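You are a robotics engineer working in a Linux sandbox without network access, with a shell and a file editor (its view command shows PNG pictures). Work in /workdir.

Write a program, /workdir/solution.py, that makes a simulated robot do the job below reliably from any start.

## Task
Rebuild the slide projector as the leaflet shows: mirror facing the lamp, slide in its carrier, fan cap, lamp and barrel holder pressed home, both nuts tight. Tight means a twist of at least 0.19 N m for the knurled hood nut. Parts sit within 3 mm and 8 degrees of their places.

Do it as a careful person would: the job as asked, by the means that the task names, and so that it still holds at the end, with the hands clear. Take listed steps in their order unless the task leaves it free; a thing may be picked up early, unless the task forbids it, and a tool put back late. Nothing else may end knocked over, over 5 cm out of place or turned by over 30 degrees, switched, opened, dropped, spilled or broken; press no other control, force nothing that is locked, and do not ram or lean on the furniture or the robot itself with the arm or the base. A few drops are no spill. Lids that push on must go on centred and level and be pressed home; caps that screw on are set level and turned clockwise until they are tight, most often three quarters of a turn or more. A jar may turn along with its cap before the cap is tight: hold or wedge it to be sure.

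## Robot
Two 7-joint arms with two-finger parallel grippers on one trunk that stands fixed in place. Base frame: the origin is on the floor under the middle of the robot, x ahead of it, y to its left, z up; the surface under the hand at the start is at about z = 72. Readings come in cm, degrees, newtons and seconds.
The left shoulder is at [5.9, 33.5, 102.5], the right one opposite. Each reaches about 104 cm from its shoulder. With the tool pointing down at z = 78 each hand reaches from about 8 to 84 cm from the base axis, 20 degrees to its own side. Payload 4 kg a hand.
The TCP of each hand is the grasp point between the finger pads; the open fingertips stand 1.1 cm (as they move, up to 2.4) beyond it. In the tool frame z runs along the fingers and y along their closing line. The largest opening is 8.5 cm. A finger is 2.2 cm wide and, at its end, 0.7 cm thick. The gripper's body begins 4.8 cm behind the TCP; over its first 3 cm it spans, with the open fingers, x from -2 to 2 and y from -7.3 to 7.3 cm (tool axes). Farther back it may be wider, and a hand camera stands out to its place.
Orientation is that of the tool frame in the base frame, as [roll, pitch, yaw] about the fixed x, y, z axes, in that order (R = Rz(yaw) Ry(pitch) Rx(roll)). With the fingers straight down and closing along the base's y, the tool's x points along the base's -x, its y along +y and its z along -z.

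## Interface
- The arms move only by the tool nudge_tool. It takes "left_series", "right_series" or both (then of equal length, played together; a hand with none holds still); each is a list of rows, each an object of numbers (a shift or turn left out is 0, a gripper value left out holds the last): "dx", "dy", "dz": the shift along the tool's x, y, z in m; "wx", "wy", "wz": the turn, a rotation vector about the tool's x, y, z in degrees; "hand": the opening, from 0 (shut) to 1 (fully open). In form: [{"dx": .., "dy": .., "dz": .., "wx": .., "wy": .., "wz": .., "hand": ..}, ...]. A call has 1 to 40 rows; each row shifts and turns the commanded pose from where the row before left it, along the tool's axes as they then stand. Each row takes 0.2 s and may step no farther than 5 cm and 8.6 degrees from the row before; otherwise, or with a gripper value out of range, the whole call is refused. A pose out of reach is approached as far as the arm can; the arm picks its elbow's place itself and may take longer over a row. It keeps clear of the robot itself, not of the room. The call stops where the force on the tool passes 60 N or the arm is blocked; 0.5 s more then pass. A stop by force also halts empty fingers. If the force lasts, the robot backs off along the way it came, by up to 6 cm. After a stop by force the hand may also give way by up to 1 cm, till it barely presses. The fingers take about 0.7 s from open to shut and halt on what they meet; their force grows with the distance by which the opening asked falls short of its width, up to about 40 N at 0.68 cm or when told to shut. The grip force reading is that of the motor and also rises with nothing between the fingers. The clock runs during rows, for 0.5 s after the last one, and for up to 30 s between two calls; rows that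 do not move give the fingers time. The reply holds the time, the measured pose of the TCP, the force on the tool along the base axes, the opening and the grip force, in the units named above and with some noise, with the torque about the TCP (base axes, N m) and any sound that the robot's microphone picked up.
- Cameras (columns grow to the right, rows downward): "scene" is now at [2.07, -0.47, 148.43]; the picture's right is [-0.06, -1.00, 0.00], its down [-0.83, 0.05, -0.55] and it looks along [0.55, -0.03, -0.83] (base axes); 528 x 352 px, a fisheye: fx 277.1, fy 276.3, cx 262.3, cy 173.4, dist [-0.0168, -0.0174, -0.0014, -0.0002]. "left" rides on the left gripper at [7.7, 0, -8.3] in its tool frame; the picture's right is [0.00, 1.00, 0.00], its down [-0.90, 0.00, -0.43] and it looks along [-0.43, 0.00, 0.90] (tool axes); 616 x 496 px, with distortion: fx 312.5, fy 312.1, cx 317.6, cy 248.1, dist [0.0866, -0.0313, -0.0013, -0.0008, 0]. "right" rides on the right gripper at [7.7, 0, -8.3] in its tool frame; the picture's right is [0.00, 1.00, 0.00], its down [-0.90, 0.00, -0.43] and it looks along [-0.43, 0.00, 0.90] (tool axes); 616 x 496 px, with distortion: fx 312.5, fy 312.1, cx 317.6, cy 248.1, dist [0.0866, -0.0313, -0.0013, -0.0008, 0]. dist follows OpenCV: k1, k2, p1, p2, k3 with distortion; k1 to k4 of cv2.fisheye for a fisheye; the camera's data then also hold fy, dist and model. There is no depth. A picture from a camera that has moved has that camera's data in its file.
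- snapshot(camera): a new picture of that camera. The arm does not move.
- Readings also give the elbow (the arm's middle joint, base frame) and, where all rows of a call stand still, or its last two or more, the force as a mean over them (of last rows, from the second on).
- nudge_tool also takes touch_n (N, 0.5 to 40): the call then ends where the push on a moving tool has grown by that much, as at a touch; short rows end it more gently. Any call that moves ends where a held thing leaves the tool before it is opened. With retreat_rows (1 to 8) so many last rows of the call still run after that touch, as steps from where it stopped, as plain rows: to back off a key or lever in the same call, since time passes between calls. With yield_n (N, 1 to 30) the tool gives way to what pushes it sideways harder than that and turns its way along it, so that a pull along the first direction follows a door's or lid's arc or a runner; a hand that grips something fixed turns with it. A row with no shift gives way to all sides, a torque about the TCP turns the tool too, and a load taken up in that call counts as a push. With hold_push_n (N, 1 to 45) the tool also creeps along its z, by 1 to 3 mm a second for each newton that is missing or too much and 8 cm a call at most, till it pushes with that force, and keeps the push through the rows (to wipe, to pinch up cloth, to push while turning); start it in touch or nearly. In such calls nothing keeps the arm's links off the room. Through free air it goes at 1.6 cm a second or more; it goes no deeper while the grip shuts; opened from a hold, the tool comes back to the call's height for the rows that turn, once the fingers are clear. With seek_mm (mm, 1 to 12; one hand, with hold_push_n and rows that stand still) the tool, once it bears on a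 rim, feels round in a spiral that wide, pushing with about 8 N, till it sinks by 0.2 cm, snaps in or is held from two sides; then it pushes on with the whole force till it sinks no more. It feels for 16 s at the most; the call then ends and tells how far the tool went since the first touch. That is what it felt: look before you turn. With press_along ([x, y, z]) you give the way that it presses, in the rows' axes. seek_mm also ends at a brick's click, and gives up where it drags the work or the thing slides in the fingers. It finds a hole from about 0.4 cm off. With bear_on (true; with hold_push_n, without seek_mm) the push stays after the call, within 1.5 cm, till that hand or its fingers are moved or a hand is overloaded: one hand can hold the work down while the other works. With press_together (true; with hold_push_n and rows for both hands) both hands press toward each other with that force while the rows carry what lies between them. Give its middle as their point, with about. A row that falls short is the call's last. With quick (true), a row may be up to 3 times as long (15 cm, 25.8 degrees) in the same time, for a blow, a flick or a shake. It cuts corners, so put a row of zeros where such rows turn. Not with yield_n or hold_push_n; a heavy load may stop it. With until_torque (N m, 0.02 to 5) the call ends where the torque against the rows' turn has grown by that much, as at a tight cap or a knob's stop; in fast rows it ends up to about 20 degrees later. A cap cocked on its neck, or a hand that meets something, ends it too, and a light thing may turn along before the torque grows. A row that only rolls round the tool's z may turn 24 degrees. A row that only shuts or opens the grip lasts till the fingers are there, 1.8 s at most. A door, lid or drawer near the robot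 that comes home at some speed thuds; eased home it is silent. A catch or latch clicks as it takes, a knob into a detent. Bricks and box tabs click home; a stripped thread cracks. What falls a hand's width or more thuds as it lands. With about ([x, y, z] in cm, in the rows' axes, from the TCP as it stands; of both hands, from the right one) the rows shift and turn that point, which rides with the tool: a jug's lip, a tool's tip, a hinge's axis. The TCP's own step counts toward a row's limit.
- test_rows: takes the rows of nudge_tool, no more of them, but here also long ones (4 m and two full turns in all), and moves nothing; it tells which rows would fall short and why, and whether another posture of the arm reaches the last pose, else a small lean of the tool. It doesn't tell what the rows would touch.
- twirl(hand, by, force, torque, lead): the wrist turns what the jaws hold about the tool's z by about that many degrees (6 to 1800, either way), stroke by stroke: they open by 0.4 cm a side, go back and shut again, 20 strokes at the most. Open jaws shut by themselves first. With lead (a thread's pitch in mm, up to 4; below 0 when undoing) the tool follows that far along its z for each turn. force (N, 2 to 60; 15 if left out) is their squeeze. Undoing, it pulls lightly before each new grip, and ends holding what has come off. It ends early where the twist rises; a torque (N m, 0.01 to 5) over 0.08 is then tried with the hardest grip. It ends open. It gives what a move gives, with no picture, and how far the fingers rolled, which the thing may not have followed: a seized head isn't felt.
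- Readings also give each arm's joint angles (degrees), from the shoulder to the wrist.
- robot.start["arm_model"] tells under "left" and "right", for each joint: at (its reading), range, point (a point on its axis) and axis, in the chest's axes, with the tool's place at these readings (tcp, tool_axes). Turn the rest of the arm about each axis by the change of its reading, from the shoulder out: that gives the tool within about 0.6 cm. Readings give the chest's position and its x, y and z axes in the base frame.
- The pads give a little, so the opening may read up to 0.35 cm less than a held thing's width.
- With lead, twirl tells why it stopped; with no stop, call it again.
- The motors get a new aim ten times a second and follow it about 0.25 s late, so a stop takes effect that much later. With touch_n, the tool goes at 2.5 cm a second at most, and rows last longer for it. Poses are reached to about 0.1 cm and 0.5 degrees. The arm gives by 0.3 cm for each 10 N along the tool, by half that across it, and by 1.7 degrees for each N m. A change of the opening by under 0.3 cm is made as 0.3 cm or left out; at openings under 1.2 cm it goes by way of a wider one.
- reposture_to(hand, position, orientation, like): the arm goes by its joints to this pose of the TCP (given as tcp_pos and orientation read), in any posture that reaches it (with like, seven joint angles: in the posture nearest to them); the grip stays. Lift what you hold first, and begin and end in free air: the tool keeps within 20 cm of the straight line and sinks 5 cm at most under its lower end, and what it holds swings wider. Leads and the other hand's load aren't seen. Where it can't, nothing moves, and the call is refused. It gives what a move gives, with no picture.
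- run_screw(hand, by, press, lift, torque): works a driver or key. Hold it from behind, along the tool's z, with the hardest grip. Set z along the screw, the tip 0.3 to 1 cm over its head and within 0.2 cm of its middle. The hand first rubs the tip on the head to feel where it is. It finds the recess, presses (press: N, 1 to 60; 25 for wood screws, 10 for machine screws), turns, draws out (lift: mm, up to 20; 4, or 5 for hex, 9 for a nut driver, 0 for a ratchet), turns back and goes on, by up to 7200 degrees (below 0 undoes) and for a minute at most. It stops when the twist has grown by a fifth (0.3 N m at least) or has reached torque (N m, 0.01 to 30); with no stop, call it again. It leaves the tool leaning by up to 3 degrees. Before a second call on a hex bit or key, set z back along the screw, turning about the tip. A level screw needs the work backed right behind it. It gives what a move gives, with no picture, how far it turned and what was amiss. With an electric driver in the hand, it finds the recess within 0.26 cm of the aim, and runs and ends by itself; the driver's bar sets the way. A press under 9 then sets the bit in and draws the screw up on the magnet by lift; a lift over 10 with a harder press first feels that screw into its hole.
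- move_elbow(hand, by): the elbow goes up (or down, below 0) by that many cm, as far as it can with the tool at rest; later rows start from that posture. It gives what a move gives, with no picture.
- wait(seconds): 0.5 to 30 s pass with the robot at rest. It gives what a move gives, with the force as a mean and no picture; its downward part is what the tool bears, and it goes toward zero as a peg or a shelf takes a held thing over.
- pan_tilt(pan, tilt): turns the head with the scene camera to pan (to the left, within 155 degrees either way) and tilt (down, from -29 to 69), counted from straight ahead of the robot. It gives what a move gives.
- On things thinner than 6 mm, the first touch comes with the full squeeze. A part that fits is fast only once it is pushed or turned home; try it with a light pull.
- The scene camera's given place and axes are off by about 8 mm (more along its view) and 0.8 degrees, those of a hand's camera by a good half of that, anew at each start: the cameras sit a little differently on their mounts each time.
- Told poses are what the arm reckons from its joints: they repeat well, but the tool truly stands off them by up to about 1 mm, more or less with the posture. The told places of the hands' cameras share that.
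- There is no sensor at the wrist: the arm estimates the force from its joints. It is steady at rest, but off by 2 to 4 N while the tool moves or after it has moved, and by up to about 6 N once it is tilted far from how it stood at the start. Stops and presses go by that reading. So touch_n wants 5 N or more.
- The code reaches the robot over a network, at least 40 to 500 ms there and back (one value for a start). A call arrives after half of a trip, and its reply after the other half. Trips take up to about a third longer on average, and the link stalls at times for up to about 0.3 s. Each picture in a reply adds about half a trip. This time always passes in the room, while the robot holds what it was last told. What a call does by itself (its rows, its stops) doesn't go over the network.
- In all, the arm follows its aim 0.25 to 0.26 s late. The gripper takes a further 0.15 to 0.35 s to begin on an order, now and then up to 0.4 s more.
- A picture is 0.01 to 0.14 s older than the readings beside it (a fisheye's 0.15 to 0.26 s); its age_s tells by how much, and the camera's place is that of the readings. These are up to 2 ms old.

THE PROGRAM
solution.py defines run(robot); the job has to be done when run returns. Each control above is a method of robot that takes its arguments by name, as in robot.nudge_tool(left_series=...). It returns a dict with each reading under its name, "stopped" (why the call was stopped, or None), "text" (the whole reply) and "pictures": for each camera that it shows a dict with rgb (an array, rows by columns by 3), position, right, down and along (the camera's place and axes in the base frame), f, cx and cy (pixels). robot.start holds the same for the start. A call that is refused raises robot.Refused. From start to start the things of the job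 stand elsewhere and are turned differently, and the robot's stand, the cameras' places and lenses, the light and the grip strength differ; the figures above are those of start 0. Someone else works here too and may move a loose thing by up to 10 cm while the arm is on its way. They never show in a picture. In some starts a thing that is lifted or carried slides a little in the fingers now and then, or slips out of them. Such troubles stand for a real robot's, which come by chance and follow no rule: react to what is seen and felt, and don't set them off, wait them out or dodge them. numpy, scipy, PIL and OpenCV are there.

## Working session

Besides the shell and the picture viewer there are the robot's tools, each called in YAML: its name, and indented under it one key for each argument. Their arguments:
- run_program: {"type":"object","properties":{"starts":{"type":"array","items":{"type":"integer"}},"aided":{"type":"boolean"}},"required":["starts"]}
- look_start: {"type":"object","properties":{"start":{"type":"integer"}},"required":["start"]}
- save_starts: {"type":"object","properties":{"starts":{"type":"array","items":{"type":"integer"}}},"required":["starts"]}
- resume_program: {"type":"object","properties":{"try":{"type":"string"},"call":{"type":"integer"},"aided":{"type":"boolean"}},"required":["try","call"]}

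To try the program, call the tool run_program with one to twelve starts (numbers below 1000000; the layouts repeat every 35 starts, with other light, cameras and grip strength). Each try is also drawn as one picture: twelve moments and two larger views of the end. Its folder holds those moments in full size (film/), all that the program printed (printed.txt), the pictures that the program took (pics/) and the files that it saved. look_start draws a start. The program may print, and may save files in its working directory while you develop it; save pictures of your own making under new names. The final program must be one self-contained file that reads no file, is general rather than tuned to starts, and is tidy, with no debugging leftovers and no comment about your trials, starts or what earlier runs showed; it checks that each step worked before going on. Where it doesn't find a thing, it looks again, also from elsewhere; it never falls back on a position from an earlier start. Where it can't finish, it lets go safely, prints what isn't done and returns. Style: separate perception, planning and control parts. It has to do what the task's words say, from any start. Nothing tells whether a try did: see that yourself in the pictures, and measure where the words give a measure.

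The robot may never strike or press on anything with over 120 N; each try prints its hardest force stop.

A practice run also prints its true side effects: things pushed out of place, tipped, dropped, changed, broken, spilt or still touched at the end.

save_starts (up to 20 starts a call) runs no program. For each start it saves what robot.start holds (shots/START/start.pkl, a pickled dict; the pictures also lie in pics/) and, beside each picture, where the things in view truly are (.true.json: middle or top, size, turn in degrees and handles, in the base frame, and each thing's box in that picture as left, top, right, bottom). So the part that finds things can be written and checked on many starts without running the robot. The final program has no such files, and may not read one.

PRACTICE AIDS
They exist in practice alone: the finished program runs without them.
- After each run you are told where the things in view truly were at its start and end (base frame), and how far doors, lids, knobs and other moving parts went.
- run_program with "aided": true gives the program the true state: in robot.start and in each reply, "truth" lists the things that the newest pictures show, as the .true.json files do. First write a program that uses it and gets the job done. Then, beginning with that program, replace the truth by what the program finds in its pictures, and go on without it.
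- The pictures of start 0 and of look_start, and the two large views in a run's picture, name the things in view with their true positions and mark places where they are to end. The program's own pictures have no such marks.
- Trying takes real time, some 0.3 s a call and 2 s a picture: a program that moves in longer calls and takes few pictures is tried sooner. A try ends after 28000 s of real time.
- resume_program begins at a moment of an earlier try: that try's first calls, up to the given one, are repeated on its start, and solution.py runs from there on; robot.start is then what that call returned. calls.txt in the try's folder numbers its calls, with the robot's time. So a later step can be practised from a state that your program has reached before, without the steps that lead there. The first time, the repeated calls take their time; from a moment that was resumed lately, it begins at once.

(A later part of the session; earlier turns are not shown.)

```bash
cd /workdir; cat src/80_hands.py src/90_job.py dev/dbg.py dev/build.sh
```

```text
# ======================================================================================
# Control: picking, seating, pressing and screwing
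# ======================================================================================

TOUCH = 7           # the force at which a descent ends


def come_down(arm, pose, height):
    """Sink to a pose from some height above it, taking out the arm's offset on the way."""
    meant = raised(pose, height)
    arm.straight(meant, step=2.5, touch_n=12)
    for share in (0.5, 0):
        if arm.stopped:
            return False
        aim, meant = arm.corrected(raised(pose, height * share), meant), raised(pose, height * share)
        arm.straight(aim, step=0.4, touch_n=TOUCH)
    return not arm.stopped


def rise(arm, height):
    arm.straight(raised(arm.aim, height), step=1.5)


def check_grip(arm, width):
    if abs(arm.gap - width + 0.1) > 0.5:
        raise Setback(f"the {arm.load.kind.name} is not in the fingers")


def pick(rig, part, transfer):
    arm, world, grasp = rig.use(transfer.arm), rig.world, inverse(transfer.hold)
    rig.travel(arm, raised(transfer.start @ grasp, HOVER))
    fit = refine(part, transfer.start, [arm.look()], world, (0.3, 0.3, 0.08, 1, 1, 3))
    if fit.merit < LIKELY or apart(fit.pose, transfer.start)[0] > 0.6:
        raise Setback(f"the {part.kind.name} is no longer where it was")
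    tool = settled(part.kind, fit.pose) @ grasp
    arm.set_gap(transfer.width + PICK_PLAY)
    if not come_down(arm, tool, 1.2) and arm.pose[2, 3] > tool[2, 3] + 0.25:
        raise Setback(f"the fingers met something above the {part.kind.name}")
    arm.set_gap(0)
    arm.load, arm.hold = part, transfer.hold @ shift()
    check_grip(arm, transfer.width)
    part.pose = part.carrier = None
    rise(arm, headroom(arm, world, arm.aim))
    watch_load(arm, world, transfer.width)


def headroom(arm, world, tool):
    """How far above this pose the hand and its load are well clear of everything."""
    obstacles, body = Obstacles(world), arm.body
    return next((h for h in np.arange(4, 14, 0.5) if obstacles.clearance(body, raised(tool, h), 2.5) >= 2.5), 14)


def watch_load(arm, world, width):
    """Look at the held part and note how it sits in the fingers now."""
    view = arm.look()
    check_grip(arm, width)
    fit = fit_in_hand(arm.load, arm.hold, view, world)
    if fit.support > 0.35:
        arm.hold = fit.pose
    return view


def sight_base(arm, world, views):
    """Fit the base in the views of the very arm that is about to work on it."""
    screens = world.screens([world.base])
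    for view in views:
        view.load = [(arm.load.kind.shape, view.tool @ arm.hold, 0.05)]
    fit = fit_edges(BASE.shape, world.base.pose, views, (0.3, 0.3, 0.1, 0.05, 0.05, 0.5), (6, 4, 3, 2, 2), screens)
    if fit.support < 0.35:
        raise Setback("the base is no longer where it was")
    world.move(world.base, fit.pose)


def let_go(arm, world, width):
    part, arm.load = arm.load, None
    part.pose = arm.pose @ arm.hold
    arm.set_gap(width + RELEASE_PLAY)
    rise(arm, HOVER)


def set_down(rig, transfer):
    """Put the held part on the table."""
    arm, world = transfer.arm, rig.world
    rig.travel(arm, raised(transfer.goal @ inverse(arm.hold), 4))
    watch_load(arm, world, transfer.width)
    arm.straight(raised(transfer.goal @ inverse(arm.hold), 0.8), step=1.5, touch_n=12)
    if not arm.stopped:
        arm.straight(raised(arm.aim, -1.2), step=0.2, touch_n=5)
    let_go(arm, world, transfer.width)


def push_down(arm, force, rows, **options):
    return arm.rows([{}] * rows, None, hold_push_n=force, press_along=(-arm.pose[2, :3]).tolist(), **options)


def insert(rig, transfer, step):
    """Lower the held part into its seat and let go of it there."""
    arm, world, part = transfer.arm, rig.world, transfer.arm.load
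    seat = inverse(world.base.pose) @ transfer.goal

    def seated_tool():
        return world.base.pose @ seat @ inverse(arm.hold)

    def shortfall():
        return apply(arm.pose @ arm.hold, part.kind.shape.middle)[2] - apply(world.base.pose @ seat, part.kind.shape.middle)[2]

    height = max(headroom(arm, world, seated_tool()), step.depth + 4)
    rig.travel(arm, raised(seated_tool(), height))
    views = [watch_load(arm, world, transfer.width)]
    sight_base(arm, world, views)
    arm.straight(raised(seated_tool(), height - 0.5))
    if not arm.straight(raised(seated_tool(), step.depth + 1.5), step=1.5, touch_n=12) and arm.stopped:
        raise Setback(f"the {part.kind.name} met something above its seat")
    views.append(watch_load(arm, world, transfer.width))
    sight_base(arm, world, views)
    if come_down(arm, raised(seated_tool(), step.depth + 0.25), 0.7):
        arm.straight(raised(arm.aim, -step.depth - 0.6), step=0.2, touch_n=TOUCH)
    if shortfall() > step.slack:
        push_down(arm, 12, 10, seek_mm=3)
    if shortfall() > step.slack:
        raise Setback(f"the {part.kind.name} does not go in")
    if step.finish == "screw":
        tighten(arm)
    let_go(arm, world, transfer.width)
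    part.carrier = world.base


def tighten(arm):
    for _ in range(3):
        arm.call("twirl", None, hand=arm.side, by=1440, force=15, torque=0.3, lead=1.0)
        if arm.stopped:
            break


def press_home(rig, part, force):
    """Press on the part's top with the shut fingertips; tells how high that top then stands."""
    arm, world = rig.arm_for(part.middle), rig.world
    top = apply(part.pose, (0, 0, part.kind.shape.corners[:, 2].max()))
    obstacles = Obstacles(world, [part])
    poses = np.array([shift(*top) @ turn(Z, yaw) @ turn(X, 180) @ shift(z=-fingertip(0)) for yaw in range(0, 360, 15)])
    tool = handiest(arm, poses, 0, lambda pose: obstacles.clearance(gripper(0), raised(pose, -0.2), 0.3) >= 0.3)
    if tool is None:
        raise Setback(f"there is no room to press on the {part.kind.name}")
    arm.set_gap(0)
    rig.travel(arm, raised(tool, 4))
    if come_down(arm, raised(tool, 0.5), 1.0):
        arm.straight(raised(arm.aim, -1.5), step=0.2, touch_n=TOUCH)
    push_down(arm, force, 12)
    height = arm.pose[2, 3] - fingertip(0)
    rise(arm, HOVER + 2)
    return height


# ======================================================================================
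# The job
# ======================================================================================

@dataclass(frozen=True, eq=False)
class Step:
    kind: Kind
    seat: np.ndarray        # the part's pose in the frame of the base
    depth: float            # how far above its seat it meets its guides
    slack: float = 0.25     # how far above its seat it may stop before it is let go
    finish: str = None


STEPS = (Step(WHEEL, shift(FAN_X, 0, 4.1), 3.4),
         Step(CAP, shift(FAN_X, 0, 6.48), 1.0, 0.75, "press"),
         Step(LAMP, shift(LAMP_X, 0, 4.31), 1.0, 0.75, "press"),
         Step(MIRROR, shift(MIRROR_X, 0, OPTICAL_AXIS), 2.0),
         Step(BRASS_LENS, shift(BRASS_X, 0, OPTICAL_AXIS), 2.0),
         Step(GREEN_FILTER, shift(GREEN_X, 0, OPTICAL_AXIS), 2.0),
         Step(STEEL_LENS, shift(STEEL_X, 0, OPTICAL_AXIS), 2.0),
         Step(HOOD, shift(-4.28, 0, DECK), 1.3),
         Step(NUT, shift(POST_X, POST_Y, 10.85), 1.0, 0.95, "screw"),
         Step(NUT, shift(POST_X, -POST_Y, 10.85), 1.0, 0.95, "screw"),
         Step(CARRIER, shift(CARRIER_X, 0, DECK), 2.2),
         Step(SLIDE, shift(CARRIER_X, 0, 6.4), 3.8),
         Step(BARREL, shift(8.62, 0, OPTICAL_AXIS) @ turn(Y, 90), 1.3),
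         Step(HOLDER, shift(CRADLE_X, 0, 4.99), 1.2, 0.85, "press"))


def misfit(part, goal):
    """The distance and the angle by which a part is off its goal."""
    middle = part.kind.shape.middle
    if part.kind.folds > 2:
        angle = angle_between(part.pose[:3, 2], goal[:3, 2])
    else:
        angle = min(apart(part.pose @ alike, goal)[1] for alike in part.kind.alike)
    return np.linalg.norm(part.middle - apply(goal, middle)), angle


def recover(rig):
    """Leave the hands empty and clear after a setback."""
    for arm in rig.arms:
        if arm.load is not None:
            let_go(arm, rig.world, max(arm.gap, 1))
        elif not arm.parked:
            rise(arm, 4)


def fit_part(rig, part, step):
    """Look at the part and do the next thing it needs; tells whether it is done."""
    world = rig.world
    views = rig.locate(part)
    if part.kind is MIRROR and mirror_facing(part, views, world) < 0:
        for plate in world.known():
            if plate is part or plate.carrier is part.carrier is world.rack:
                plate.pose = plate.pose @ turn(Z, 180)
    goal = world.base.pose @ step.seat
    distance, angle = misfit(part, goal)
    if distance < 0.3 and angle < 7:
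        part.pose, part.carrier = goal, world.base
        return True
    transfer, final = plan_transfer(rig.arms, world, part, goal, step.finish == "screw")
    if transfer is None:
        raise Setback(f"there is no way to take hold of the {part.kind.name}")
    pick(rig, part, transfer)
    if not final:
        set_down(rig, transfer)
        return False
    insert(rig, transfer, step)
    if step.finish == "press":
        press_home(rig, part, 35)
        part.pose = world.base.pose @ step.seat
    return False


def run(robot):
    rig = Rig(robot)
    rig.get_bearings()
    for step in STEPS:
        part = next(part for part in rig.world.parts if part.kind is step.kind and part.carrier is not rig.world.base)
        for _ in range(4):
            try:
                if fit_part(rig, part, step):
                    break
            except Setback as setback:
                print(f"{step.kind.name}: {setback}")
                recover(rig)
        else:
            print(f"Not done: {step.kind.name}")
            break
    for arm in rig.arms:
        rig.park(arm)


# ---------------- dev only ----------------
import time as _time, pickle as _pickle, traceback as _tb
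np.set_printoptions(suppress=True,linewidth=200,precision=2)
_LOG=open('log.txt','w',buffering=1);_S={'n':0,'t':0,'truth':{},'v':0,'t0':_time.time()}
def _log(*a): print('[%d %.0f]'%(_S['n'],_S['t']),*a,file=_LOG)
def _p6(T): return np.r_[T[:3,3],rotation_vector(T)].round(2)
_call=Arm.call
def _logged_call(self,control,aim,**k):
    before=self.pose;r=_call(self,control,aim,**k);_S['n']+=1;_S['t']=self.reply['t']
    opts={a:b for a,b in k.items() if a not in('left_series','right_series','position','orientation','like','hand','press_along')}
    rows=k.get(self.side+'_series',[])
    if rows!=[{}] or opts: _log('   ',self.side[0],control[:6],len(rows),opts or '','d',(self.pose-before)[:3,3].round(2),'miss',None if aim is None else offset_between(aim,self.pose).round(2),'F',self.reading('contact_force'),'gap',self.gap,self.stopped or '',*['%s=%s'%(a,b) for a,b in self.reply.items() if a not in _S['keys']])
    if control=='twirl' or 'hold_push_n' in k: _log('      TEXT',[l for l in self.reply['text'].split('\n') if not l.startswith(('left_','right_','chest','head','t:'))])
    return r
Arm.call=_logged_call
def _look(self):
    self.rows([{}],self.aim);o=self.robot.snapshot(camera=self.side);_S['n']+=1;pic=o['pictures'][self.side]
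    v=View(pic,self.camera,self.pose,self.gap);v.name=_S['n']
    cv2.imwrite('v%d.png'%v.name,pic['rgb'][...,::-1])
    _pickle.dump(dict(pic={k:x for k,x in pic.items() if k!='rgb'},side=self.side,tool=self.pose,gap=self.gap,truth=o.get('truth'),mount=self.camera.mount,table=self.camera.table_rgb,load=self.load and self.load.kind.name,hold=self.hold,level=_S['w'].level,
        world=[(t.kind.name,t.pose) for t in [_S['w'].bench]+_S['w'].known()]),open('v%d.pkl'%v.name,'wb'))
    _S['truth']=o.get('truth') or [];return v
Arm.look=_look
_NAMES={'projector base':'projector base','lens rack':'lens rack','fan wheel':'fan wheel','fan cap':'fan cap','lamp':'projector lamp','mirror':'lamp mirror','slide':'colour slide','hood':'lamp hood','hood nut':'knurled hood nut','parts board':'projector parts board'}
def _terr(kind,pose):
    c=apply(pose,kind.shape.middle);L=[np.array(t['centre'])-c for t in _S['truth'] if t['name']==_NAMES.get(kind.name,kind.name)]
    return 'true-fit %s'%min(L,key=np.linalg.norm).round(2) if L else ''
def _f(f): return 'sup %.2f seen %d col %.2f m %.2f'%(f.support,f.seen,f.colours,f.merit)
def _wrap(name,after=None,before=None,owner=None):
    fn=getattr(owner,name) if owner else globals()[name]
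    def w(*a,**k):
        if before: before(*a,**k)
        r=fn(*a,**k)
        if after: after(r,*a,**k)
        return r
    setattr(owner,name,w) if owner else globals().__setitem__(name,w)
def _ln(T): return 'lean %.0f cam %+.1f hd %.0f'%(angle_between(T[:3,2],-Z),T[2,0],np.degrees(np.arctan2(T[1,0],T[0,0])))
_wrap('search',lambda f,th,V,*a,**k:_log(' search',th.kind.name,_f(f),None if f.pose is None else _p6(f.pose)))
_wrap('search_rack',lambda f,th,V,*a,**k:_log(' rack',th.kind.name,_f(f)))
_wrap('fit_in_hand',lambda f,p,h,v,w:_log('  hand v%d'%v.name,_f(f),offset_between(h,f.pose).round(2),_terr(p.kind,v.tool@f.pose)))
_wrap('mirror_facing',lambda r,*a:_log(' facing %.2f'%r))
_wrap('plan_transfer',lambda r,arms,w,p,*a:_log(' plan',r[1],r[0] and (r[0].arm.side,round(r[0].cost,1),r[0].width,_ln(r[0].start@inverse(r[0].hold)),_ln(r[0].goal@inverse(r[0].hold)))))
_wrap('misfit',lambda r,p,g:_log(' located',p.kind.name,_p6(p.pose),'off goal %.2f %.1f'%r,offset_between(g,p.pose)[:3].round(2) if r[0]<2 else '',_terr(p.kind,p.pose)))
_wrap('fit_part',before=lambda rig,p,s:_log('==',p.kind.name,'real %.0f'%(_time.time()-_S['t0'])))
for _n in('pick','insert','set_down','press_home','recover','let_go'): _wrap(_n,before=lambda *a,_n=_n:_log(' -',_n))
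_wrap('press_home',lambda r,rig,p,f:_log('  top over base %.2f'%(r-rig.world.base.pose[2,3])))
_wrap('let_go',before=lambda arm,w,*a:_log('  part in base frame',_p6(inverse(w.base.pose)@arm.pose@arm.hold)))
_wrap('push_down',before=lambda arm,*a,**k:arm.load and _log('  part in base frame',_p6(inverse(_S['w'].base.pose)@arm.pose@arm.hold)))
_fe=fit_edges
def fit_edges(shape,pose,views,spread,*a,**k):
    f=_fe(shape,pose,views,spread,*a,**k)
    if shape is BASE.shape and views[0].load: _log('  base',_f(f),offset_between(pose,f.pose).round(2))
    return f
_rf=refine
def refine(th,pose,views,w,spread=None):
    import sys
    f=_rf(th,pose,views,w,spread)
    if sys._getframe(1).f_code.co_name in('pick','locate'): _log('  refine',[v.name for v in views],_f(f),offset_between(pose,f.pose).round(2))
    return f
_wrap('fit_near',lambda f,th,pl,V,w:len(V)<3 and _log('  near',_f(f),None if f.pose is None else _p6(f.pose)))
_si=Setback.__init__
Setback.__init__=lambda s,*a:(_log('!! SETBACK',*a),_si(s,*a))[1]
_wrap('__init__',lambda r,rig,robot:_S.update(w=rig.world,keys=set(robot.start)),owner=Rig)
_run=run
def run(robot):
    try: _run(robot)
    except Exception: _log(_tb.format_exc());print(_tb.format_exc()[-600:])
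    _log('END real %.0f'%(_time.time()-_S['t0']))
#!/bin/bash
# build.sh [extra files] -> solution.py ; always also dev/core.py (importable)
cd /workdir; cat src/*.py > dev/core.py; cat dev/core.py "$@" > solution.py
```

```bash
cd /workdir; grep -v "^\[[0-9]* [0-9]*\]     [lr] \(repost\|nudge_\) [0-9]*  d" runs/012_start0/log.txt | cut -c1-330 | sed -n 1,175p
```

```text
[26 44]  search projector base sup 0.66 seen 9430 col 0.58 m 0.71 [ 54.5   -3.16  71.98   0.03   0.01 -89.93]
[26 44]  search hood sup 0.81 seen 1844 col 0.81 m 0.86 [ 75.04  28.91  72.14  -0.04   0.27 148.86]
[45 89]  search parts board sup 0.73 seen 3402 col 0.79 m 0.79 [ 61.01 -29.2   72.03   0.07  -0.17 -90.01]
[45 89]  search lens rack sup 0.54 seen 2810 col 0.47 m 0.52 [42.88 25.78 72.02  0.62  0.61 73.29]
[45 89]  search hood sup 0.81 seen 1993 col 0.82 m 0.86 [ 75.04  28.84  72.12   0.     0.44 148.87]
[45 89]  rack green heat filter sup 0.67 seen 524 col 0.41 m 0.55
[45 89]  rack brass-framed lens sup 0.80 seen 627 col 0.34 m 0.61
[45 89]  rack mirror sup 0.55 seen 436 col 0.12 m 0.30
[45 89]  rack slide sup 0.78 seen 463 col 0.24 m 0.51
[45 89]  rack steel-framed lens sup 0.64 seen 540 col 0.22 m 0.41
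[45 89]  search fan wheel sup 0.73 seen 1449 col 0.49 m 0.69 [ 36.13 -10.53  71.99   0.68  -0.18  25.07]
[45 89]  search slide carrier sup 0.80 seen 836 col 0.40 m 0.68 [68.84 -4.34 72.13  1.   -0.5   7.43]
[45 89]  search barrel holder sup 0.61 seen 1061 col 0.43 m 0.53 [ 55.01 -39.96  73.73  10.15  92.87  -9.38]
[45 89]  search lamp sup 0.81 seen 478 col 0.73 m 0.79 [  44.94  -26.13   73.27 -110.97   29.67  110.85]
[45 89]  search lens barrel sup 0.75 seen 886 col 0.50 m 0.70 [  70.26   -9.96   74.05  102.08   33.64 -109.65]
[45 89]  search fan cap sup 0.72 seen 253 col 0.78 m 0.64 [ 45.19 -20.44  72.06  -1.07   1.23   0.25]
[45 89]  search hood nut sup 0.86 seen 250 col 0.32 m 0.57 [ 65.56 -30.82  73.02   3.2   -2.06  -0.04]
[45 89]  search hood nut sup 0.49 seen 330 col 0.41 m 0.38 [ 59.56 -24.41  73.9   66.44  54.69 -83.43]
[45 89] == fan wheel real 46
[52 121]   refine [49, 52] sup 0.79 seen 2136 col 0.46 m 0.74 [-0.   -0.01  0.04  0.09  0.08  0.17]
[52 121]   near sup 0.79 seen 2138 col 0.46 m 0.74 [ 36.12 -10.55  72.02   0.77  -0.13  25.25]
[52 121]  located fan wheel [ 36.12 -10.56  72.02   0.    -0.    25.25] off goal 25.59 0.0  true-fit [-0.02 -0.04 -0.01]
[52 121]  plan True ('right', np.float64(1.3), np.float64(1.6), 'lean 0 cam +0.0 hd 70', 'lean 0 cam -0.0 hd 0')
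[52 121]  - pick
[55 127]   refine [55] sup 0.80 seen 1099 col 0.43 m 0.71 [ 0.    0.01 -0.02  0.74  0.1  -0.13]
[57 131]     r nudge_ 2 {'touch_n': 12} d [-0.08 -0.05 -4.85] miss [-0.06 -0.03 -0.03 -0.   -0.    0.09] F [0.6 0.2 0.9] gap 2.77  right joints allow a turn about the tool's z of=[270.0, -210.0]
[58 132]     r nudge_ 2 {'touch_n': 7} d [ 0.14  0.09 -0.56] miss [ 0.01  0.03 -0.02 -0.03 -0.09  0.17] F [ 1.3 -0.6  0.7] gap 2.77  right joints allow a turn about the tool's z of=[270.0, -210.0]
[59 133]     r nudge_ 2 {'touch_n': 7} d [-0.07 -0.06 -0.62] miss [ 0.02  0.02 -0.02 -0.03 -0.09  0.26] F [ 0.7 -1.   0.8] gap 2.77  right joints allow a turn about the tool's z of=[270.0, -210.0]
[63 136]   hand v63 sup 0.74 seen 1001 col 0.35 m 0.59 [-0.01 -0.02  0.04  0.39  0.01 -0.36] true-fit [0.   0.05 0.07]
[63 136]  - insert
[67 143]   hand v67 sup 0.74 seen 1001 col 0.35 m 0.60 [-0.01 -0.02  0.01  0.5   0.3   0.19] true-fit [ 0.07 -0.    0.05]
[67 143]   base sup 0.73 seen 3932 col 0.00 m 0.36 [-0.    0.02  0.01 -0.02  0.01  0.03]
[69 147]     r nudge_ 4 {'touch_n': 12} d [-0.02 -0.03 -5.11] miss [ 0.01 -0.01  0.02 -0.09 -0.12 -0.  ] F [-0.1 -1.4 -0.2] gap 1.58  right joints allow a turn about the tool's z of=[150.0, -240.0]
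[71 148]   hand v71 sup 0.70 seen 992 col 0.34 m 0.55 [ 0.06  0.02 -0.09 -0.3  -0.28 -0.3 ] true-fit [0.01 0.04 0.01]
[71 148]   base sup 0.74 seen 7971 col 0.00 m 0.37 [-0.01 -0.    0.01 -0.01  0.02  0.  ]
[72 149]     r nudge_ 1 {'touch_n': 12} d [-0.04 -0.01 -0.7 ] miss [ 0.05 -0.02 -0.05  0.13  0.14  0.29] F [-0.3 -0.3 -0.7] gap 1.58  right joints allow a turn about the tool's z of=[150.0, -240.0]
[73 150]     r nudge_ 1 {'touch_n': 7} d [-0.09  0.03 -0.23] miss [ 0.02 -0.01  0.02  0.25  0.28  0.07] F [-0.7 -0.2 -0.6] gap 1.58  right joints allow a turn about the tool's z of=[150.0, -240.0]
[74 151]     r nudge_ 2 {'touch_n': 7} d [ 0.02  0.03 -0.42] miss [-0.    0.03  0.02 -0.13 -0.07 -0.14] F [-0.2 -0.5 -0.9] gap 1.58  right joints allow a turn about the tool's z of=[150.0, -240.0]
[75 156]     r nudge_ 20 {'touch_n': 7} d [ 0.01 -0.06 -3.5 ] miss [ 0.01 -0.03  0.52 -0.13 -0.07 -0.14] F [ 0.  -0.6  1.1] gap 1.58 stopped in row 20 (right hand): the force on the tool changed by as much as was asked; the commanded pose now lies on the row's line, as far along as the tool got right joints allow a turn about th
[75 156]   part in base frame [ -9.96   0.02   4.25   0.58  -0.02 -90.21]
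[75 156]  - let_go
[77 158] == fan wheel real 66
[84 170]   refine [81, 84] sup 0.77 seen 1841 col 0.43 m 0.70 [-0.    0.    0.02  0.02  0.41  0.15]
[84 170]  located fan wheel [  54.51    6.76   76.27   -0.     -0.   -179.98] off goal 0.17 0.0 [ 0.02 -0.03  0.17] true-fit [-0.01  0.04 -0.06]
[84 170] == fan cap real 69
[90 180]   refine [87, 90] sup 0.69 seen 434 col 0.64 m 0.67 [ 0.   -0.01 -0.01  0.03 -0.84  0.16]
[90 180]   near sup 0.69 seen 434 col 0.65 m 0.67 [ 45.19 -20.45  72.04  -1.01   0.32   0.14]
[90 180]  located fan cap [ 45.2  -20.44  72.04   0.    -0.     0.14] off goal 29.49 0.0  true-fit [ 0.    0.04 -0.03]
[90 180]  plan True ('right', np.float64(2.1), np.float64(1.6), 'lean 0 cam +0.0 hd 45', 'lean 0 cam -0.0 hd 135')
[90 180]  - pick
[93 186]   refine [93] sup 0.68 seen 208 col 0.64 m 0.58 [-0.03  0.01  0.   -0.09  0.07 -0.05]
[95 191]     r nudge_ 2 {'touch_n': 12} d [-0.04  0.04 -4.8 ] miss [-0.01  0.   -0.01 -0.21 -0.07  0.21] F [-0.1 -1.2  0.8] gap 2.81  right joints allow a turn about the tool's z of=[260.0, -210.0]
[96 192]     r nudge_ 2 {'touch_n': 7} d [-0.01 -0.04 -0.6 ] miss [-0.03 -0.04 -0.03  0.07 -0.21 -0.17] F [ 1.  -1.6 -0.5] gap 2.81  right joints allow a turn about the tool's z of=[260.0, -210.0]
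[97 193]     r nudge_ 2 {'touch_n': 7} d [ 0.03  0.11 -0.52] miss [-0.02  0.03  0.04 -0.14  0.14 -0.06] F [-0.3 -1.9 -0.1] gap 2.81  right joints allow a turn about the tool's z of=[260.0, -210.0]
[101 196]   hand v101 sup 0.65 seen 222 col 0.07 m 0.29 [-0.05 -0.    0.09  0.01 -0.36  0.12] true-fit [0.03 0.06 0.05]
[101 196]  - insert
[105 203]   hand v105 sup 0.65 seen 221 col 0.26 m 0.39 [ 0.04 -0.02 -0.04  0.02  0.19  0.  ] true-fit [ 0.04 -0.03  0.01]
[105 203]   base sup 0.63 seen 3099 col 0.00 m 0.31 [-0.02  0.   -0.02  0.01 -0.   -0.06]
[107 207]     r nudge_ 4 {'touch_n': 12} d [ 0.04  0.07 -4.94] miss [ 0.03  0.   -0.02  0.23 -0.05 -0.04] F [ 1.1 -2.8  0.6] gap 1.58  right joints allow a turn about the tool's z of=[290.0, -100.0]
[109 207]   hand v109 sup 0.71 seen 220 col 0.07 m 0.32 [ 0.    0.   -0.02  0.04 -0.2  -0.01] true-fit [ 0.   -0.01  0.04]
[109 207]   base sup 0.61 seen 5729 col 0.00 m 0.30 [ 0.   -0.01 -0.   -0.01  0.   -0.01]
[110 208]     r nudge_ 1 {'touch_n': 12} d [ 0.02  0.03 -0.57] miss [ 0.02  0.06 -0.   -0.   -0.09 -0.02] F [ 0.1 -0.8  0.9] gap 1.58  right joints allow a turn about the tool's z of=[290.0, -110.0]
[111 209]     r nudge_ 1 {'touch_n': 7} d [-0.02 -0.14 -0.32] miss [ 0.03 -0.03  0.03 -0.01 -0.19 -0.04] F [ 0.1 -0.7  1. ] gap 1.58  right joints allow a turn about the tool's z of=[300.0, -110.0]
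[112 210]     r nudge_ 1 {'touch_n': 7} d [-0.1   0.14 -0.43] miss [-0.07  0.03 -0.02 -0.01 -0.28 -0.05] F [ 0.6 -0.4  1. ] gap 1.58  right joints allow a turn about the tool's z of=[300.0, -110.0]
[113 212]     r nudge_ 8 {'touch_n': 7} d [ 0.12 -0.02 -0.82] miss [ 0.05  0.01  0.76 -0.01 -0.14 -0.15] F [-0.5 -0.9 -0.2] gap 1.58 stopped in row 8 (right hand): the force on the tool changed by as much as was asked; the commanded pose now lies on the row's line, as far along as the tool got right joints allow a turn about the
[113 212]   part in base frame [-10.04   0.02   6.86  -0.05   0.01  44.88]
[113 212]  - let_go
[115 215]  - press_home
[118 219]     r nudge_ 1 {'touch_n': 12} d [ 0.    0.   -2.46] miss [-0.03  0.01 -0.02 -0.14  0.28  0.1 ] F [ 0.9 -0.3 -0.5] gap 0.0  right joints allow a turn about the tool's z of=[290.0, -100.0]
[119 220]     r nudge_ 2 {'touch_n': 7} d [-0.01  0.02 -0.5 ] miss [-0.07  0.04 -0.04  0.07  0.21  0.2 ] F [ 0.8 -1.  -0.7] gap 0.0  right joints allow a turn about the tool's z of=[290.0, -110.0]
[120 221]     r nudge_ 2 {'touch_n': 7} d [ 0.05 -0.14 -0.46] miss [-0.07 -0.07 -0.02  0.21  0.21  0.3 ] F [ 0.7 -1.5 -1. ] gap 0.0  right joints allow a turn about the tool's z of=[290.0, -110.0]
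[121 223]     r nudge_ 8 {'touch_n': 7} d [ 0.03  0.04 -0.5 ] miss [-0.04 -0.03  0.98  0.28  0.14  0.3 ] F [ 1.1 -1.   1.3] gap 0.0 stopped in row 6 (right hand): the force on the tool changed by as much as was asked; the commanded pose now lies on the row's line, as far along as the tool got right joints allow a turn about the 
[122 226]     r nudge_ 12 {'hold_push_n': 35} d [ 0.06  0.08 -0.17] miss None F [-8.5 -9.9 35. ] gap 0.0  left_mean force=[-2.24, 2.25, -0.36] right_mean force=[-7.28, -8.74, 29.19] right joints allow a turn about the tool's z of=[300.0, -110.0] heard=snap
[122 226]       TEXT ["right joints allow a turn about the tool's z of: [300.0, -110.0]", 'heard: snap']
[123 228]   top over base 7.88
[123 228] == fan cap real 91
[132 241]   refine [127, 132] sup 0.72 seen 428 col 0.38 m 0.55 [-0.    0.03  0.25  0.65  0.34 -1.  ]
[132 241]  located fan cap [ 54.49   6.8   78.71   0.     0.   -90.99] off goal 0.25 0.0 [-0.    0.02  0.25] true-fit [ 0.01 -0.    0.  ]
[132 241] == lamp real 95
[139 252]   refine [136, 139] sup 0.78 seen 931 col 0.59 m 0.80 [ 0.    0.02 -0.09  1.56 -0.48  0.38]
[139 252]   near sup 0.78 seen 929 col 0.60 m 0.80 [  44.94  -26.11   73.18 -110.62   27.3   110.24]
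[139 252]  located lamp [  44.94  -26.11   73.19 -110.83   27.61  110.26] off goal 28.23 104.4  true-fit [ 0.07 -0.    0.01]
[139 252]  plan True ('right', np.float64(9.1), np.float64(2.3), 'lean 31 cam -0.5 hd 156', 'lean 60 cam +0.9 hd 100')
[139 252]  - pick
[142 258]   refine [142] sup 0.81 seen 489 col 0.66 m 0.80 [-0.03  0.04  0.05 -0.1  -0.12  0.31]
[144 263]     r nudge_ 2 {'touch_n': 12} d [-0.04  0.01 -4.72] miss [-0.02  0.04 -0.01 -0.    0.11  0.16] F [ 1.3 -0.6  0.4] gap 3.46  right joints allow a turn about the tool's z of=[200.0, -140.0]
[145 264]     r nudge_ 2 {'touch_n': 7} d [ 0.02 -0.14 -0.53] miss [-0.01 -0.07  0.04 -0.    0.23  0.22] F [1.6 0.3 1.1] gap 3.46  right joints allow a turn about the tool's z of=[200.0, -140.0]
[146 265]     r nudge_ 2 {'touch_n': 7} d [-0.01  0.11 -0.71] miss [-0.02 -0.06 -0.01  0.08  0.3  -0.17] F [2.2 0.1 0.4] gap 3.46  right joints allow a turn about the tool's z of=[200.0, -150.0]
[150 268]   hand v150 sup 0.82 seen 509 col 0.19 m 0.51 [ 0.11  0.   -0.18 -0.05 -0.05 -0.11] true-fit [ 0.17 -0.17 -0.1 ]
[150 268]  - insert
[155 276]   hand v155 sup 0.82 seen 515 col 0.56 m 0.78 [ 0.02  0.01  0.02  0.93  0.35 -0.48] true-fit [ 0.    0.03 -0.35]
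[155 276]   base sup 0.76 seen 1235 col 0.00 m 0.36 [0.   0.01 0.04 0.01 0.   0.1 ]
[157 279]     r nudge_ 2 {'touch_n': 12} d [ 0.08  0.04 -1.99] miss [ 0.02  0.03 -0.05 -0.18 -0.02  0.02] F [-2.  -1.7  0.8] gap 2.28  right joints allow a turn about the tool's z of=[320.0, -120.0]
[159 279]   hand v159 sup 0.80 seen 512 col 0.50 m 0.72 [ 0.09  0.01 -0.1  -0.5   0.18  0.18] true-fit [-0.03  0.12 -0.45]
[159 279]   base sup 0.75 seen 2708 col 0.00 m 0.37 [ 0.    0.01 -0.01  0.01 -0.   -0.03]
[160 280]     r nudge_ 1 {'touch_n': 12} d [ 0.    0.01 -0.66] miss [ 0.01 -0.01  0.01 -0.09 -0.15  0.04] F [-1.3 -0.6  0.4] gap 2.28  right joints allow a turn about the tool's z of=[320.0, -120.0]
[161 281]     r nudge_ 1 {'touch_n': 7} d [ 0.01 -0.03 -0.39] miss [ 0.04 -0.06 -0.01 -0.15  0.17  0.06] F [-0.5 -1.7 -0.1] gap 2.28  right joints allow a turn about the tool's z of=[320.0, -120.0]
[162 282]     r nudge_ 1 {'touch_n': 7} d [-0.09  0.1  -0.23] miss [-0.03 -0.    0.08 -0.14  0.03  0.1 ] F [-1.5 -1.6  1.8] gap 2.28  right joints allow a turn about the tool's z of=[320.0, -120.0]
[163 284]     r nudge_ 8 {'touch_n': 7} d [ 0.06 -0.03 -0.39] miss [ 0.03 -0.03  1.29 -0.03 -0.   -0.18] F [-0.5  0.6 -0.2] gap 2.28 stopped in row 5 (right hand): the force on the tool changed by as much as was asked; the commanded pose now lies on the row's line, as far along as the tool got right joints allow a turn about the
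[163 284]   part in base frame [-3.43  0.01  5.27  0.17  0.12 -0.24]
[164 301]     r nudge_ 10 {'hold_push_n': 12, 'seek_mm': 3} d [-0.01  0.03 -0.21] miss None F [ 0.3 -8.7 10.4] gap 2.24  left_mean force=[-3.27, 2.24, -1.04] right_mean force=[-0.58, -2.38, 7.85] right joints allow a turn about the tool's z of=[320.0, -120.0] the right tool went since the first touch=[-0.01, 0.05, -0.21]
[164 301]       TEXT ["right joints allow a turn about the tool's z of: [320.0, -120.0]", 'the right tool went since the first touch: [-0.01, 0.05, -0.21]']
[164 301]   part in base frame [-3.45 -0.02  5.05  0.8   0.04  1.62]
[164 301]  - let_go
[166 304]  - press_home
[171 312]     r nudge_ 1 {'touch_n': 12} d [-0.01  0.   -2.49] miss [-0.03 -0.01 -0.02 -0.17 -0.1  -0.1 ] F [-0.6 -1.1  0.8] gap 0.0  right joints allow a turn about the tool's z of=[290.0, -120.0]
[172 313]     r nudge_ 2 {'touch_n': 7} d [ 0.07 -0.06 -0.5 ] miss [ 0.02 -0.09 -0.05  0.1  -0.17 -0.2 ] F [ 1.1 -1.4 -0.1] gap 0.0  right joints allow a turn about the tool's z of=[290.0, -120.0]
[173 314]     r nudge_ 2 {'touch_n': 7} d [-0.06  0.2  -0.47] miss [ 0.    0.04 -0.04  0.04  0.14  0.1 ] F [ 0.4 -1.3 -0.8] gap 0.0  right joints allow a turn about the tool's z of=[290.0, -120.0]
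[174 316]     r nudge_ 8 {'touch_n': 7} d [ 0.02 -0.01 -0.86] miss [0.02 0.03 0.6  0.09 0.05 0.1 ] F [-0.1  0.1  0.2] gap 0.0 stopped in row 8 (right hand): the force on the tool changed by as much as was asked; the commanded pose now lies on the row's line, as far along as the tool got right joints allow a turn about the tool's
[175 319]     r nudge_ 12 {'hold_push_n': 35} d [ 0.41  0.22 -0.38] miss None F [-4.1 -4.9 35.1] gap 0.0  left_mean force=[-3.24, 1.53, -0.93] right_mean force=[-3.38, -3.92, 27.55] right joints allow a turn about the tool's z of=[290.0, -120.0] heard=snap
[175 319]       TEXT ["right joints allow a turn about the tool's z of: [290.0, -120.0]", 'heard: snap']
[176 321]   top over base 9.91
[176 321] == lamp real 128
[183 331]   refine [180, 183] sup 0.66 seen 818 col 0.61 m 0.68 [-0.01  0.07  0.04  0.74 -0.68 -0.13]
[183 331]  located lamp [ 54.48   0.27  76.37   1.09   0.06 -90.05] off goal 0.07 1.0 [-0.01  0.07  0.04] true-fit [ 0.04 -0.04 -0.07]
[183 331] == mirror real 132
[190 343]   refine [187, 190] sup 0.75 seen 590 col 0.12 m 0.42 [ 0.02  0.07  0.02  2.17 -1.74 -1.01]
[190 343]  facing -0.14
[190 343]  located mirror [  43.78   28.82   75.74    0.      0.   -107.81] off goal 28.10 17.9  true-fit [ 0.02 -0.02 -0.04]
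[190 343]  plan True ('left', np.float64(0.3), np.float64(5.0), 'lean 0 cam -0.0 hd -108', 'lean 0 cam +0.0 hd -90')
[190 343]  - pick
[193 347]   refine [193] sup 0.63 seen 540 col 0.05 m 0.31 [ 0.05  0.05 -0.04  2.01 -0.9   0.33]
[195 351]     l nudge_ 2 {'touch_n': 12} d [ 0.03  0.04 -4.85] miss [-0.01 -0.05  0.01  0.03  0.1  -0.02] F [-0.4  1.   0.7] gap 6.24  left joints allow a turn about the tool's z of=[140.0, -340.0]
[196 352]     l nudge_ 2 {'touch_n': 7} d [ 0.03  0.12 -0.65] miss [ 0.    0.03 -0.03  0.06  0.19 -0.04] F [-1.3  1.   0.7] gap 6.24  left joints allow a turn about the tool's z of=[140.0, -340.0]
[197 353]     l nudge_ 2 {'touch_n': 7} d [-0.04 -0.13 -0.59] miss [-0.02 -0.03 -0.06  0.09  0.29  0.04] F [-2.6  0.7  1.3] gap 6.24  left joints allow a turn about the tool's z of=[140.0, -340.0]
[201 357]   hand v201 sup 0.74 seen 728 col 0.36 m 0.59 [-0.06  0.    0.1  -0.19  0.36 -0.33] true-fit [-0.04 -0.09  0.12]
[201 357]  - insert
[206 363]   hand v206 sup 0.67 seen 724 col 0.11 m 0.38 [-0.01  0.01 -0.01  0.08  0.18 -0.32] true-fit [-0.01 -0.13  0.14]
[206 363]   base sup 0.57 seen 2748 col 0.00 m 0.28 [ 0.02  0.01 -0.06 -0.   -0.   -0.05]
[208 367]     l nudge_ 3 {'touch_n': 12} d [ 0.03  0.   -4.48] miss [ 0.03  0.01  0.01  0.17 -0.02  0.22] F [-0.6  1.3  0.3] gap 5.02  left joints allow a turn about the tool's z of=[150.0, -270.0]
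[210 367]   hand v210 sup 0.62 seen 725 col -0.09 m 0.24 [ 0.01 -0.   -0.   -0.04  0.26 -0.22] true-fit [-0.   -0.13  0.04]
[210 367]   base sup 0.57 seen 5909 col 0.00 m 0.28 [-0.    0.01  0.02 -0.    0.    0.02]
[211 368]     l nudge_ 1 {'touch_n': 12} d [ 0.   -0.01 -0.57] miss [-0.    0.01 -0.06 -0.09  0.12 -0.07] F [-1.8 -0.5  1.4] gap 5.02  left joints allow a turn about the tool's z of=[150.0, -270.0]
[212 369]     l nudge_ 1 {'touch_n': 7} d [ 0.01 -0.01 -0.23] miss [ 0.    0.01  0.01 -0.17  0.15 -0.14] F [-2.8 -0.8  1.6] gap 5.02  left joints allow a turn about the tool's z of=[150.0, -270.0]
[213 370]     l nudge_ 2 {'touch_n': 7} d [ 0.    0.   -0.46] miss [ 0.01  0.01 -0.04 -0.26  0.17 -0.21] F [-2.5 -0.8  1.6] gap 5.02  left joints allow a turn about the tool's z of=[150.0, -270.0]
[214 374]     l nudge_ 13 {'touch_n': 7} d [-0.01  0.05 -2.29] miss [-0.    0.06  0.27 -0.26  0.07 -0.22] F [-3.1  1.3  7.3] gap 5.02  left joints allow a turn about the tool's z of=[150.0, -270.0]
[214 374]   part in base frame [-6.25 -0.    6.43  0.07 -0.09 -0.07]
[214 374]  - let_go
[216 377] == mirror real 148
[225 392]   refine [220, 225] sup 0.68 seen 664 col -0.19 m 0.19 [-0.   -0.14  0.1  -1.61 -0.82  0.45]
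[225 392]  rack mirror sup 0.00 seen 0 col 0.00 m 0.00
[225 392]   near sup 0.20 seen 332 col 0.03 m 0.09 [ 67.49  -6.41  72.81  34.37  84.5  -38.05]
[225 392]   near sup 0.00 seen 0 col 0.00 m 0.00 None
[225 392]   near sup 0.00 seen 0 col 0.00 m 0.00 None
[225 392]   near sup 0.00 seen 0 col 0.29 m 0.00 [40.29 31.77 72.3   0.   90.    0.  ]
[225 392]  search mirror sup 0.20 seen 332 col 0.03 m 0.09 [ 67.49  -6.41  72.81  34.37  84.5  -38.05]
[250 429]  rack mirror sup 0.28 seen 436 col -0.55 m 0.00
[250 429]  search mirror sup 0.20 seen 263 col 0.29 m 0.13 [ 90.79 -30.36  73.46  84.53  57.65 -79.9 ]
[287 476]  rack mirror sup 0.29 seen 453 col -0.70 m 0.00
[287 476]  search mirror sup 0.31 seen 244 col 0.33 m 0.21 [ 91.14 -29.9   73.51  19.43  87.11 -19.85]
[287 476] !! SETBACK the mirror is not to be found
[287 476]  - recover
[288 479] == mirror real 180
[313 509]  rack mirror sup 0.26 seen 437 col -0.55 m 0.00
[313 509]  search mirror sup 0.25 seen 252 col 0.24 m 0.15 [ 90.74 -30.31  73.5   85.65  56.32 -80.97]
[350 556]  rack mirror sup 0.30 seen 460 col -0.72 m 0.00
[350 556]  search mirror sup 0.35 seen 240 col 0.36 m 0.24 [  91.22  -29.91   73.38 -117.22   25.95  111.32]
[350 556] !! SETBACK the mirror is not to be found
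[350 556]  - recover
[351 560] == mirror real 208
[376 590]  rack mirror sup 0.24 seen 437 col -0.59 m 0.00
[376 590]  search mirror sup 0.25 seen 257 col 0.39 m 0.18 [ 90.72 -30.28  73.49  84.27  57.51 -79.62]
[413 637]  rack mirror sup 0.28 seen 449 col -0.72 m 0.00
[413 637]  search mirror sup 0.23 seen 170 col 0.47 m 0.17 [  93.96  -29.56   72.36 -126.95    0.82  127.05]
[413 637] !! SETBACK the mirror is not to be found
[413 637]  - recover
[415 643] END real 236
```

```bash
cd /workdir; cat dev/sv.py dev/cs.py dev/mont.py; ls runs/012_start0 | grep -v "^v"; python3 dev/mont.py 2 1 - runs/012_start0/v220.png runs/012_start0/v225.png runs/012_start0/v187.png runs/012_start0/v190.png
```

```text
import pickle,glob,sys,time,os
from core import *
np.set_printoptions(suppress=True,linewidth=170)
def load(run):
    out={};truth={}
    for h in 'rl':
        cam=Camera();V=[]
        for f in sorted(glob.glob(f'/workdir/runs/{run}/{h}[sc][0-9].pkl')):
            p=pickle.load(open(f,'rb'));v=View(p,cam,p['read'],8.51);v.name=f[-7:-4];v.read=p.get('read');V.append(v)
            for t in p['truth']:
                L=truth.setdefault(t['name'],[])
                if not any(np.allclose(t['centre'],u['centre'],atol=.3) for u in L): L.append(t)
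        out[h]=V
    return out,truth
RUNS=[f'010_start{i}' for i in (8,29,6,14,15,20)]
def overlay(v,items,scale=2,crop=None,pad=15):
    im=(255*(v.rgb[...,::-1]/255.)**.7).astype(np.uint8)
    px=np.vstack([v.project(apply(T,Contour(v,s,T,[v.fingers]).points)) for s,T in items]+[np.zeros((0,2))])
    lo,hi=np.zeros(2,int),v.size
    if crop:
        c=np.vstack([v.project(apply(T,s.corners)) for s,T in items]);c=c[c[:,0]>-99]
        if len(c):
            lo=np.clip(c.min(0)-pad,0,v.size-20).astype(int);hi=np.clip(c.max(0)+pad,lo+20,v.size).astype(int)
        scale=crop/max(hi-lo)
    im=cv2.resize(im[lo[1]:hi[1],lo[0]:hi[0]],None,fx=scale,fy=scale,interpolation=cv2.INTER_CUBIC)
    for q in (px-lo+.5)*scale-.5: cv2.circle(im,(int(round(q[0]*8)),int(round(q[1]*8))),5,(0,255,0),-1,cv2.LINE_AA,3)
    return im
def sheet(ims,cols,f='/workdir/dev/m.png'):
    H=max(i.shape[0] for i in ims);W=max(i.shape[1] for i in ims)
    ims=[cv2.copyMakeBorder(i,0,H-i.shape[0],0,W-i.shape[1],0) for i in ims]
    while len(ims)%cols: ims.append(np.zeros_like(ims[0]))
    cv2.imwrite(f,np.vstack([np.hstack(ims[i:i+cols]) for i in range(0,len(ims),cols)]))
from gt import *
BY={k.name:k for k in KINDS.values()}
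GT=pickle.load(open('gt.pkl','rb'))
def loaded(run):
    V,tr=load(run)
    for h in 'rl':
        if V[h]: V[h][0].camera.mount=GT[run]['mount'][h]
    return V,tr,[(BY[n],T) for n,T in GT[run]['things']]
if __name__=='__main__':
  D=[]
  for run in GT:
    V,tr,G=loaded(run);B=G[0][1]
    for h in 'rl':
        rows=[]
        for v in V[h]:
            rgb=cv2.GaussianBlur(v.rgb,(0,0),.8)
            occ=[(k.shape,T,0.0) for k,T in G]+[(v.fingers[0],v.tool,.3)]
            for k,T in G:
                p,n,c=k.shape.skin;i=np.random.default_rng(0).permutation(len(p))[:700];p,n,c=apply(T,p[i]),n[i]@T[:3,:3].T,c[i]
                ok=(unit(v.eye-p)*n).sum(1)>.25;p,n,c=p[ok],n[ok],c[ok]
                ok=v.in_sight(p+.03*n,occ);p,c=p[ok],c[ok]
                if len(p): rows+=[(k.name,cc,x) for cc,x in zip(c,sample(rgb,v.project(p)[None])[0])]
            g=np.array(list(product(np.arange(30,80,1.3),np.arange(B[1,3]-40,B[1,3]+40,1.3),[72.02])))
            g=g[g[:,0]<B[0,3]+18];g=g[v.in_sight(g,[(s,T,.3) for s,T,_ in occ])]
            if len(g): rows+=[('table','table',x) for x in sample(rgb,v.project(g)[None])[0]]
        tab=np.array([x for n,c,x in rows if c=='table'],float);print(run,h,np.median(tab,0),np.percentile(tab[:,1],[2,10,90,98]))
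        D+=[(run,h,n,c,x,np.median(tab,0)) for n,c,x in rows]
  pickle.dump(D,open('cs.pkl','wb'))
import sys,cv2,pickle,numpy as np
# usage: mont.py cols scale flags files...   flags: r=rotate180, g=gamma, c=crop rows0:360, -=none
cols=int(sys.argv[1]);sc=float(sys.argv[2]);fl=sys.argv[3]
ims=[]
for f in sys.argv[4:]:
    im=pickle.load(open(f,'rb'))['rgb'][...,::-1] if f.endswith('pkl') else cv2.imread(f)
    if 'c' in fl: im=im[:380]
    if 'm' in fl: im=im[120:460,128:508]
    if 'r' in fl: im=im[::-1,::-1]
    if 'g' in fl: im=(255*(im/255.)**.6).astype(np.uint8)
    im=cv2.resize(np.ascontiguousarray(im),None,fx=sc,fy=sc,interpolation=cv2.INTER_CUBIC if sc>1 else cv2.INTER_AREA)
    cv2.putText(im,f.split('/')[-1][:-4],(3,14),0,.5,(0,255,255),1); ims.append(im)
H=max(i.shape[0] for i in ims);W=max(i.shape[1] for i in ims)
ims=[cv2.copyMakeBorder(i,0,H-i.shape[0],0,W-i.shape[1],0) for i in ims]
while len(ims)%cols: ims.append(np.zeros_like(ims[0]))
cv2.imwrite('/workdir/dev/m.png',np.vstack([np.hstack(ims[i:i+cols]) for i in range(0,len(ims),cols)]))
calls.txt
film
film.png
log.txt
pics
printed.txt
solution.py
```

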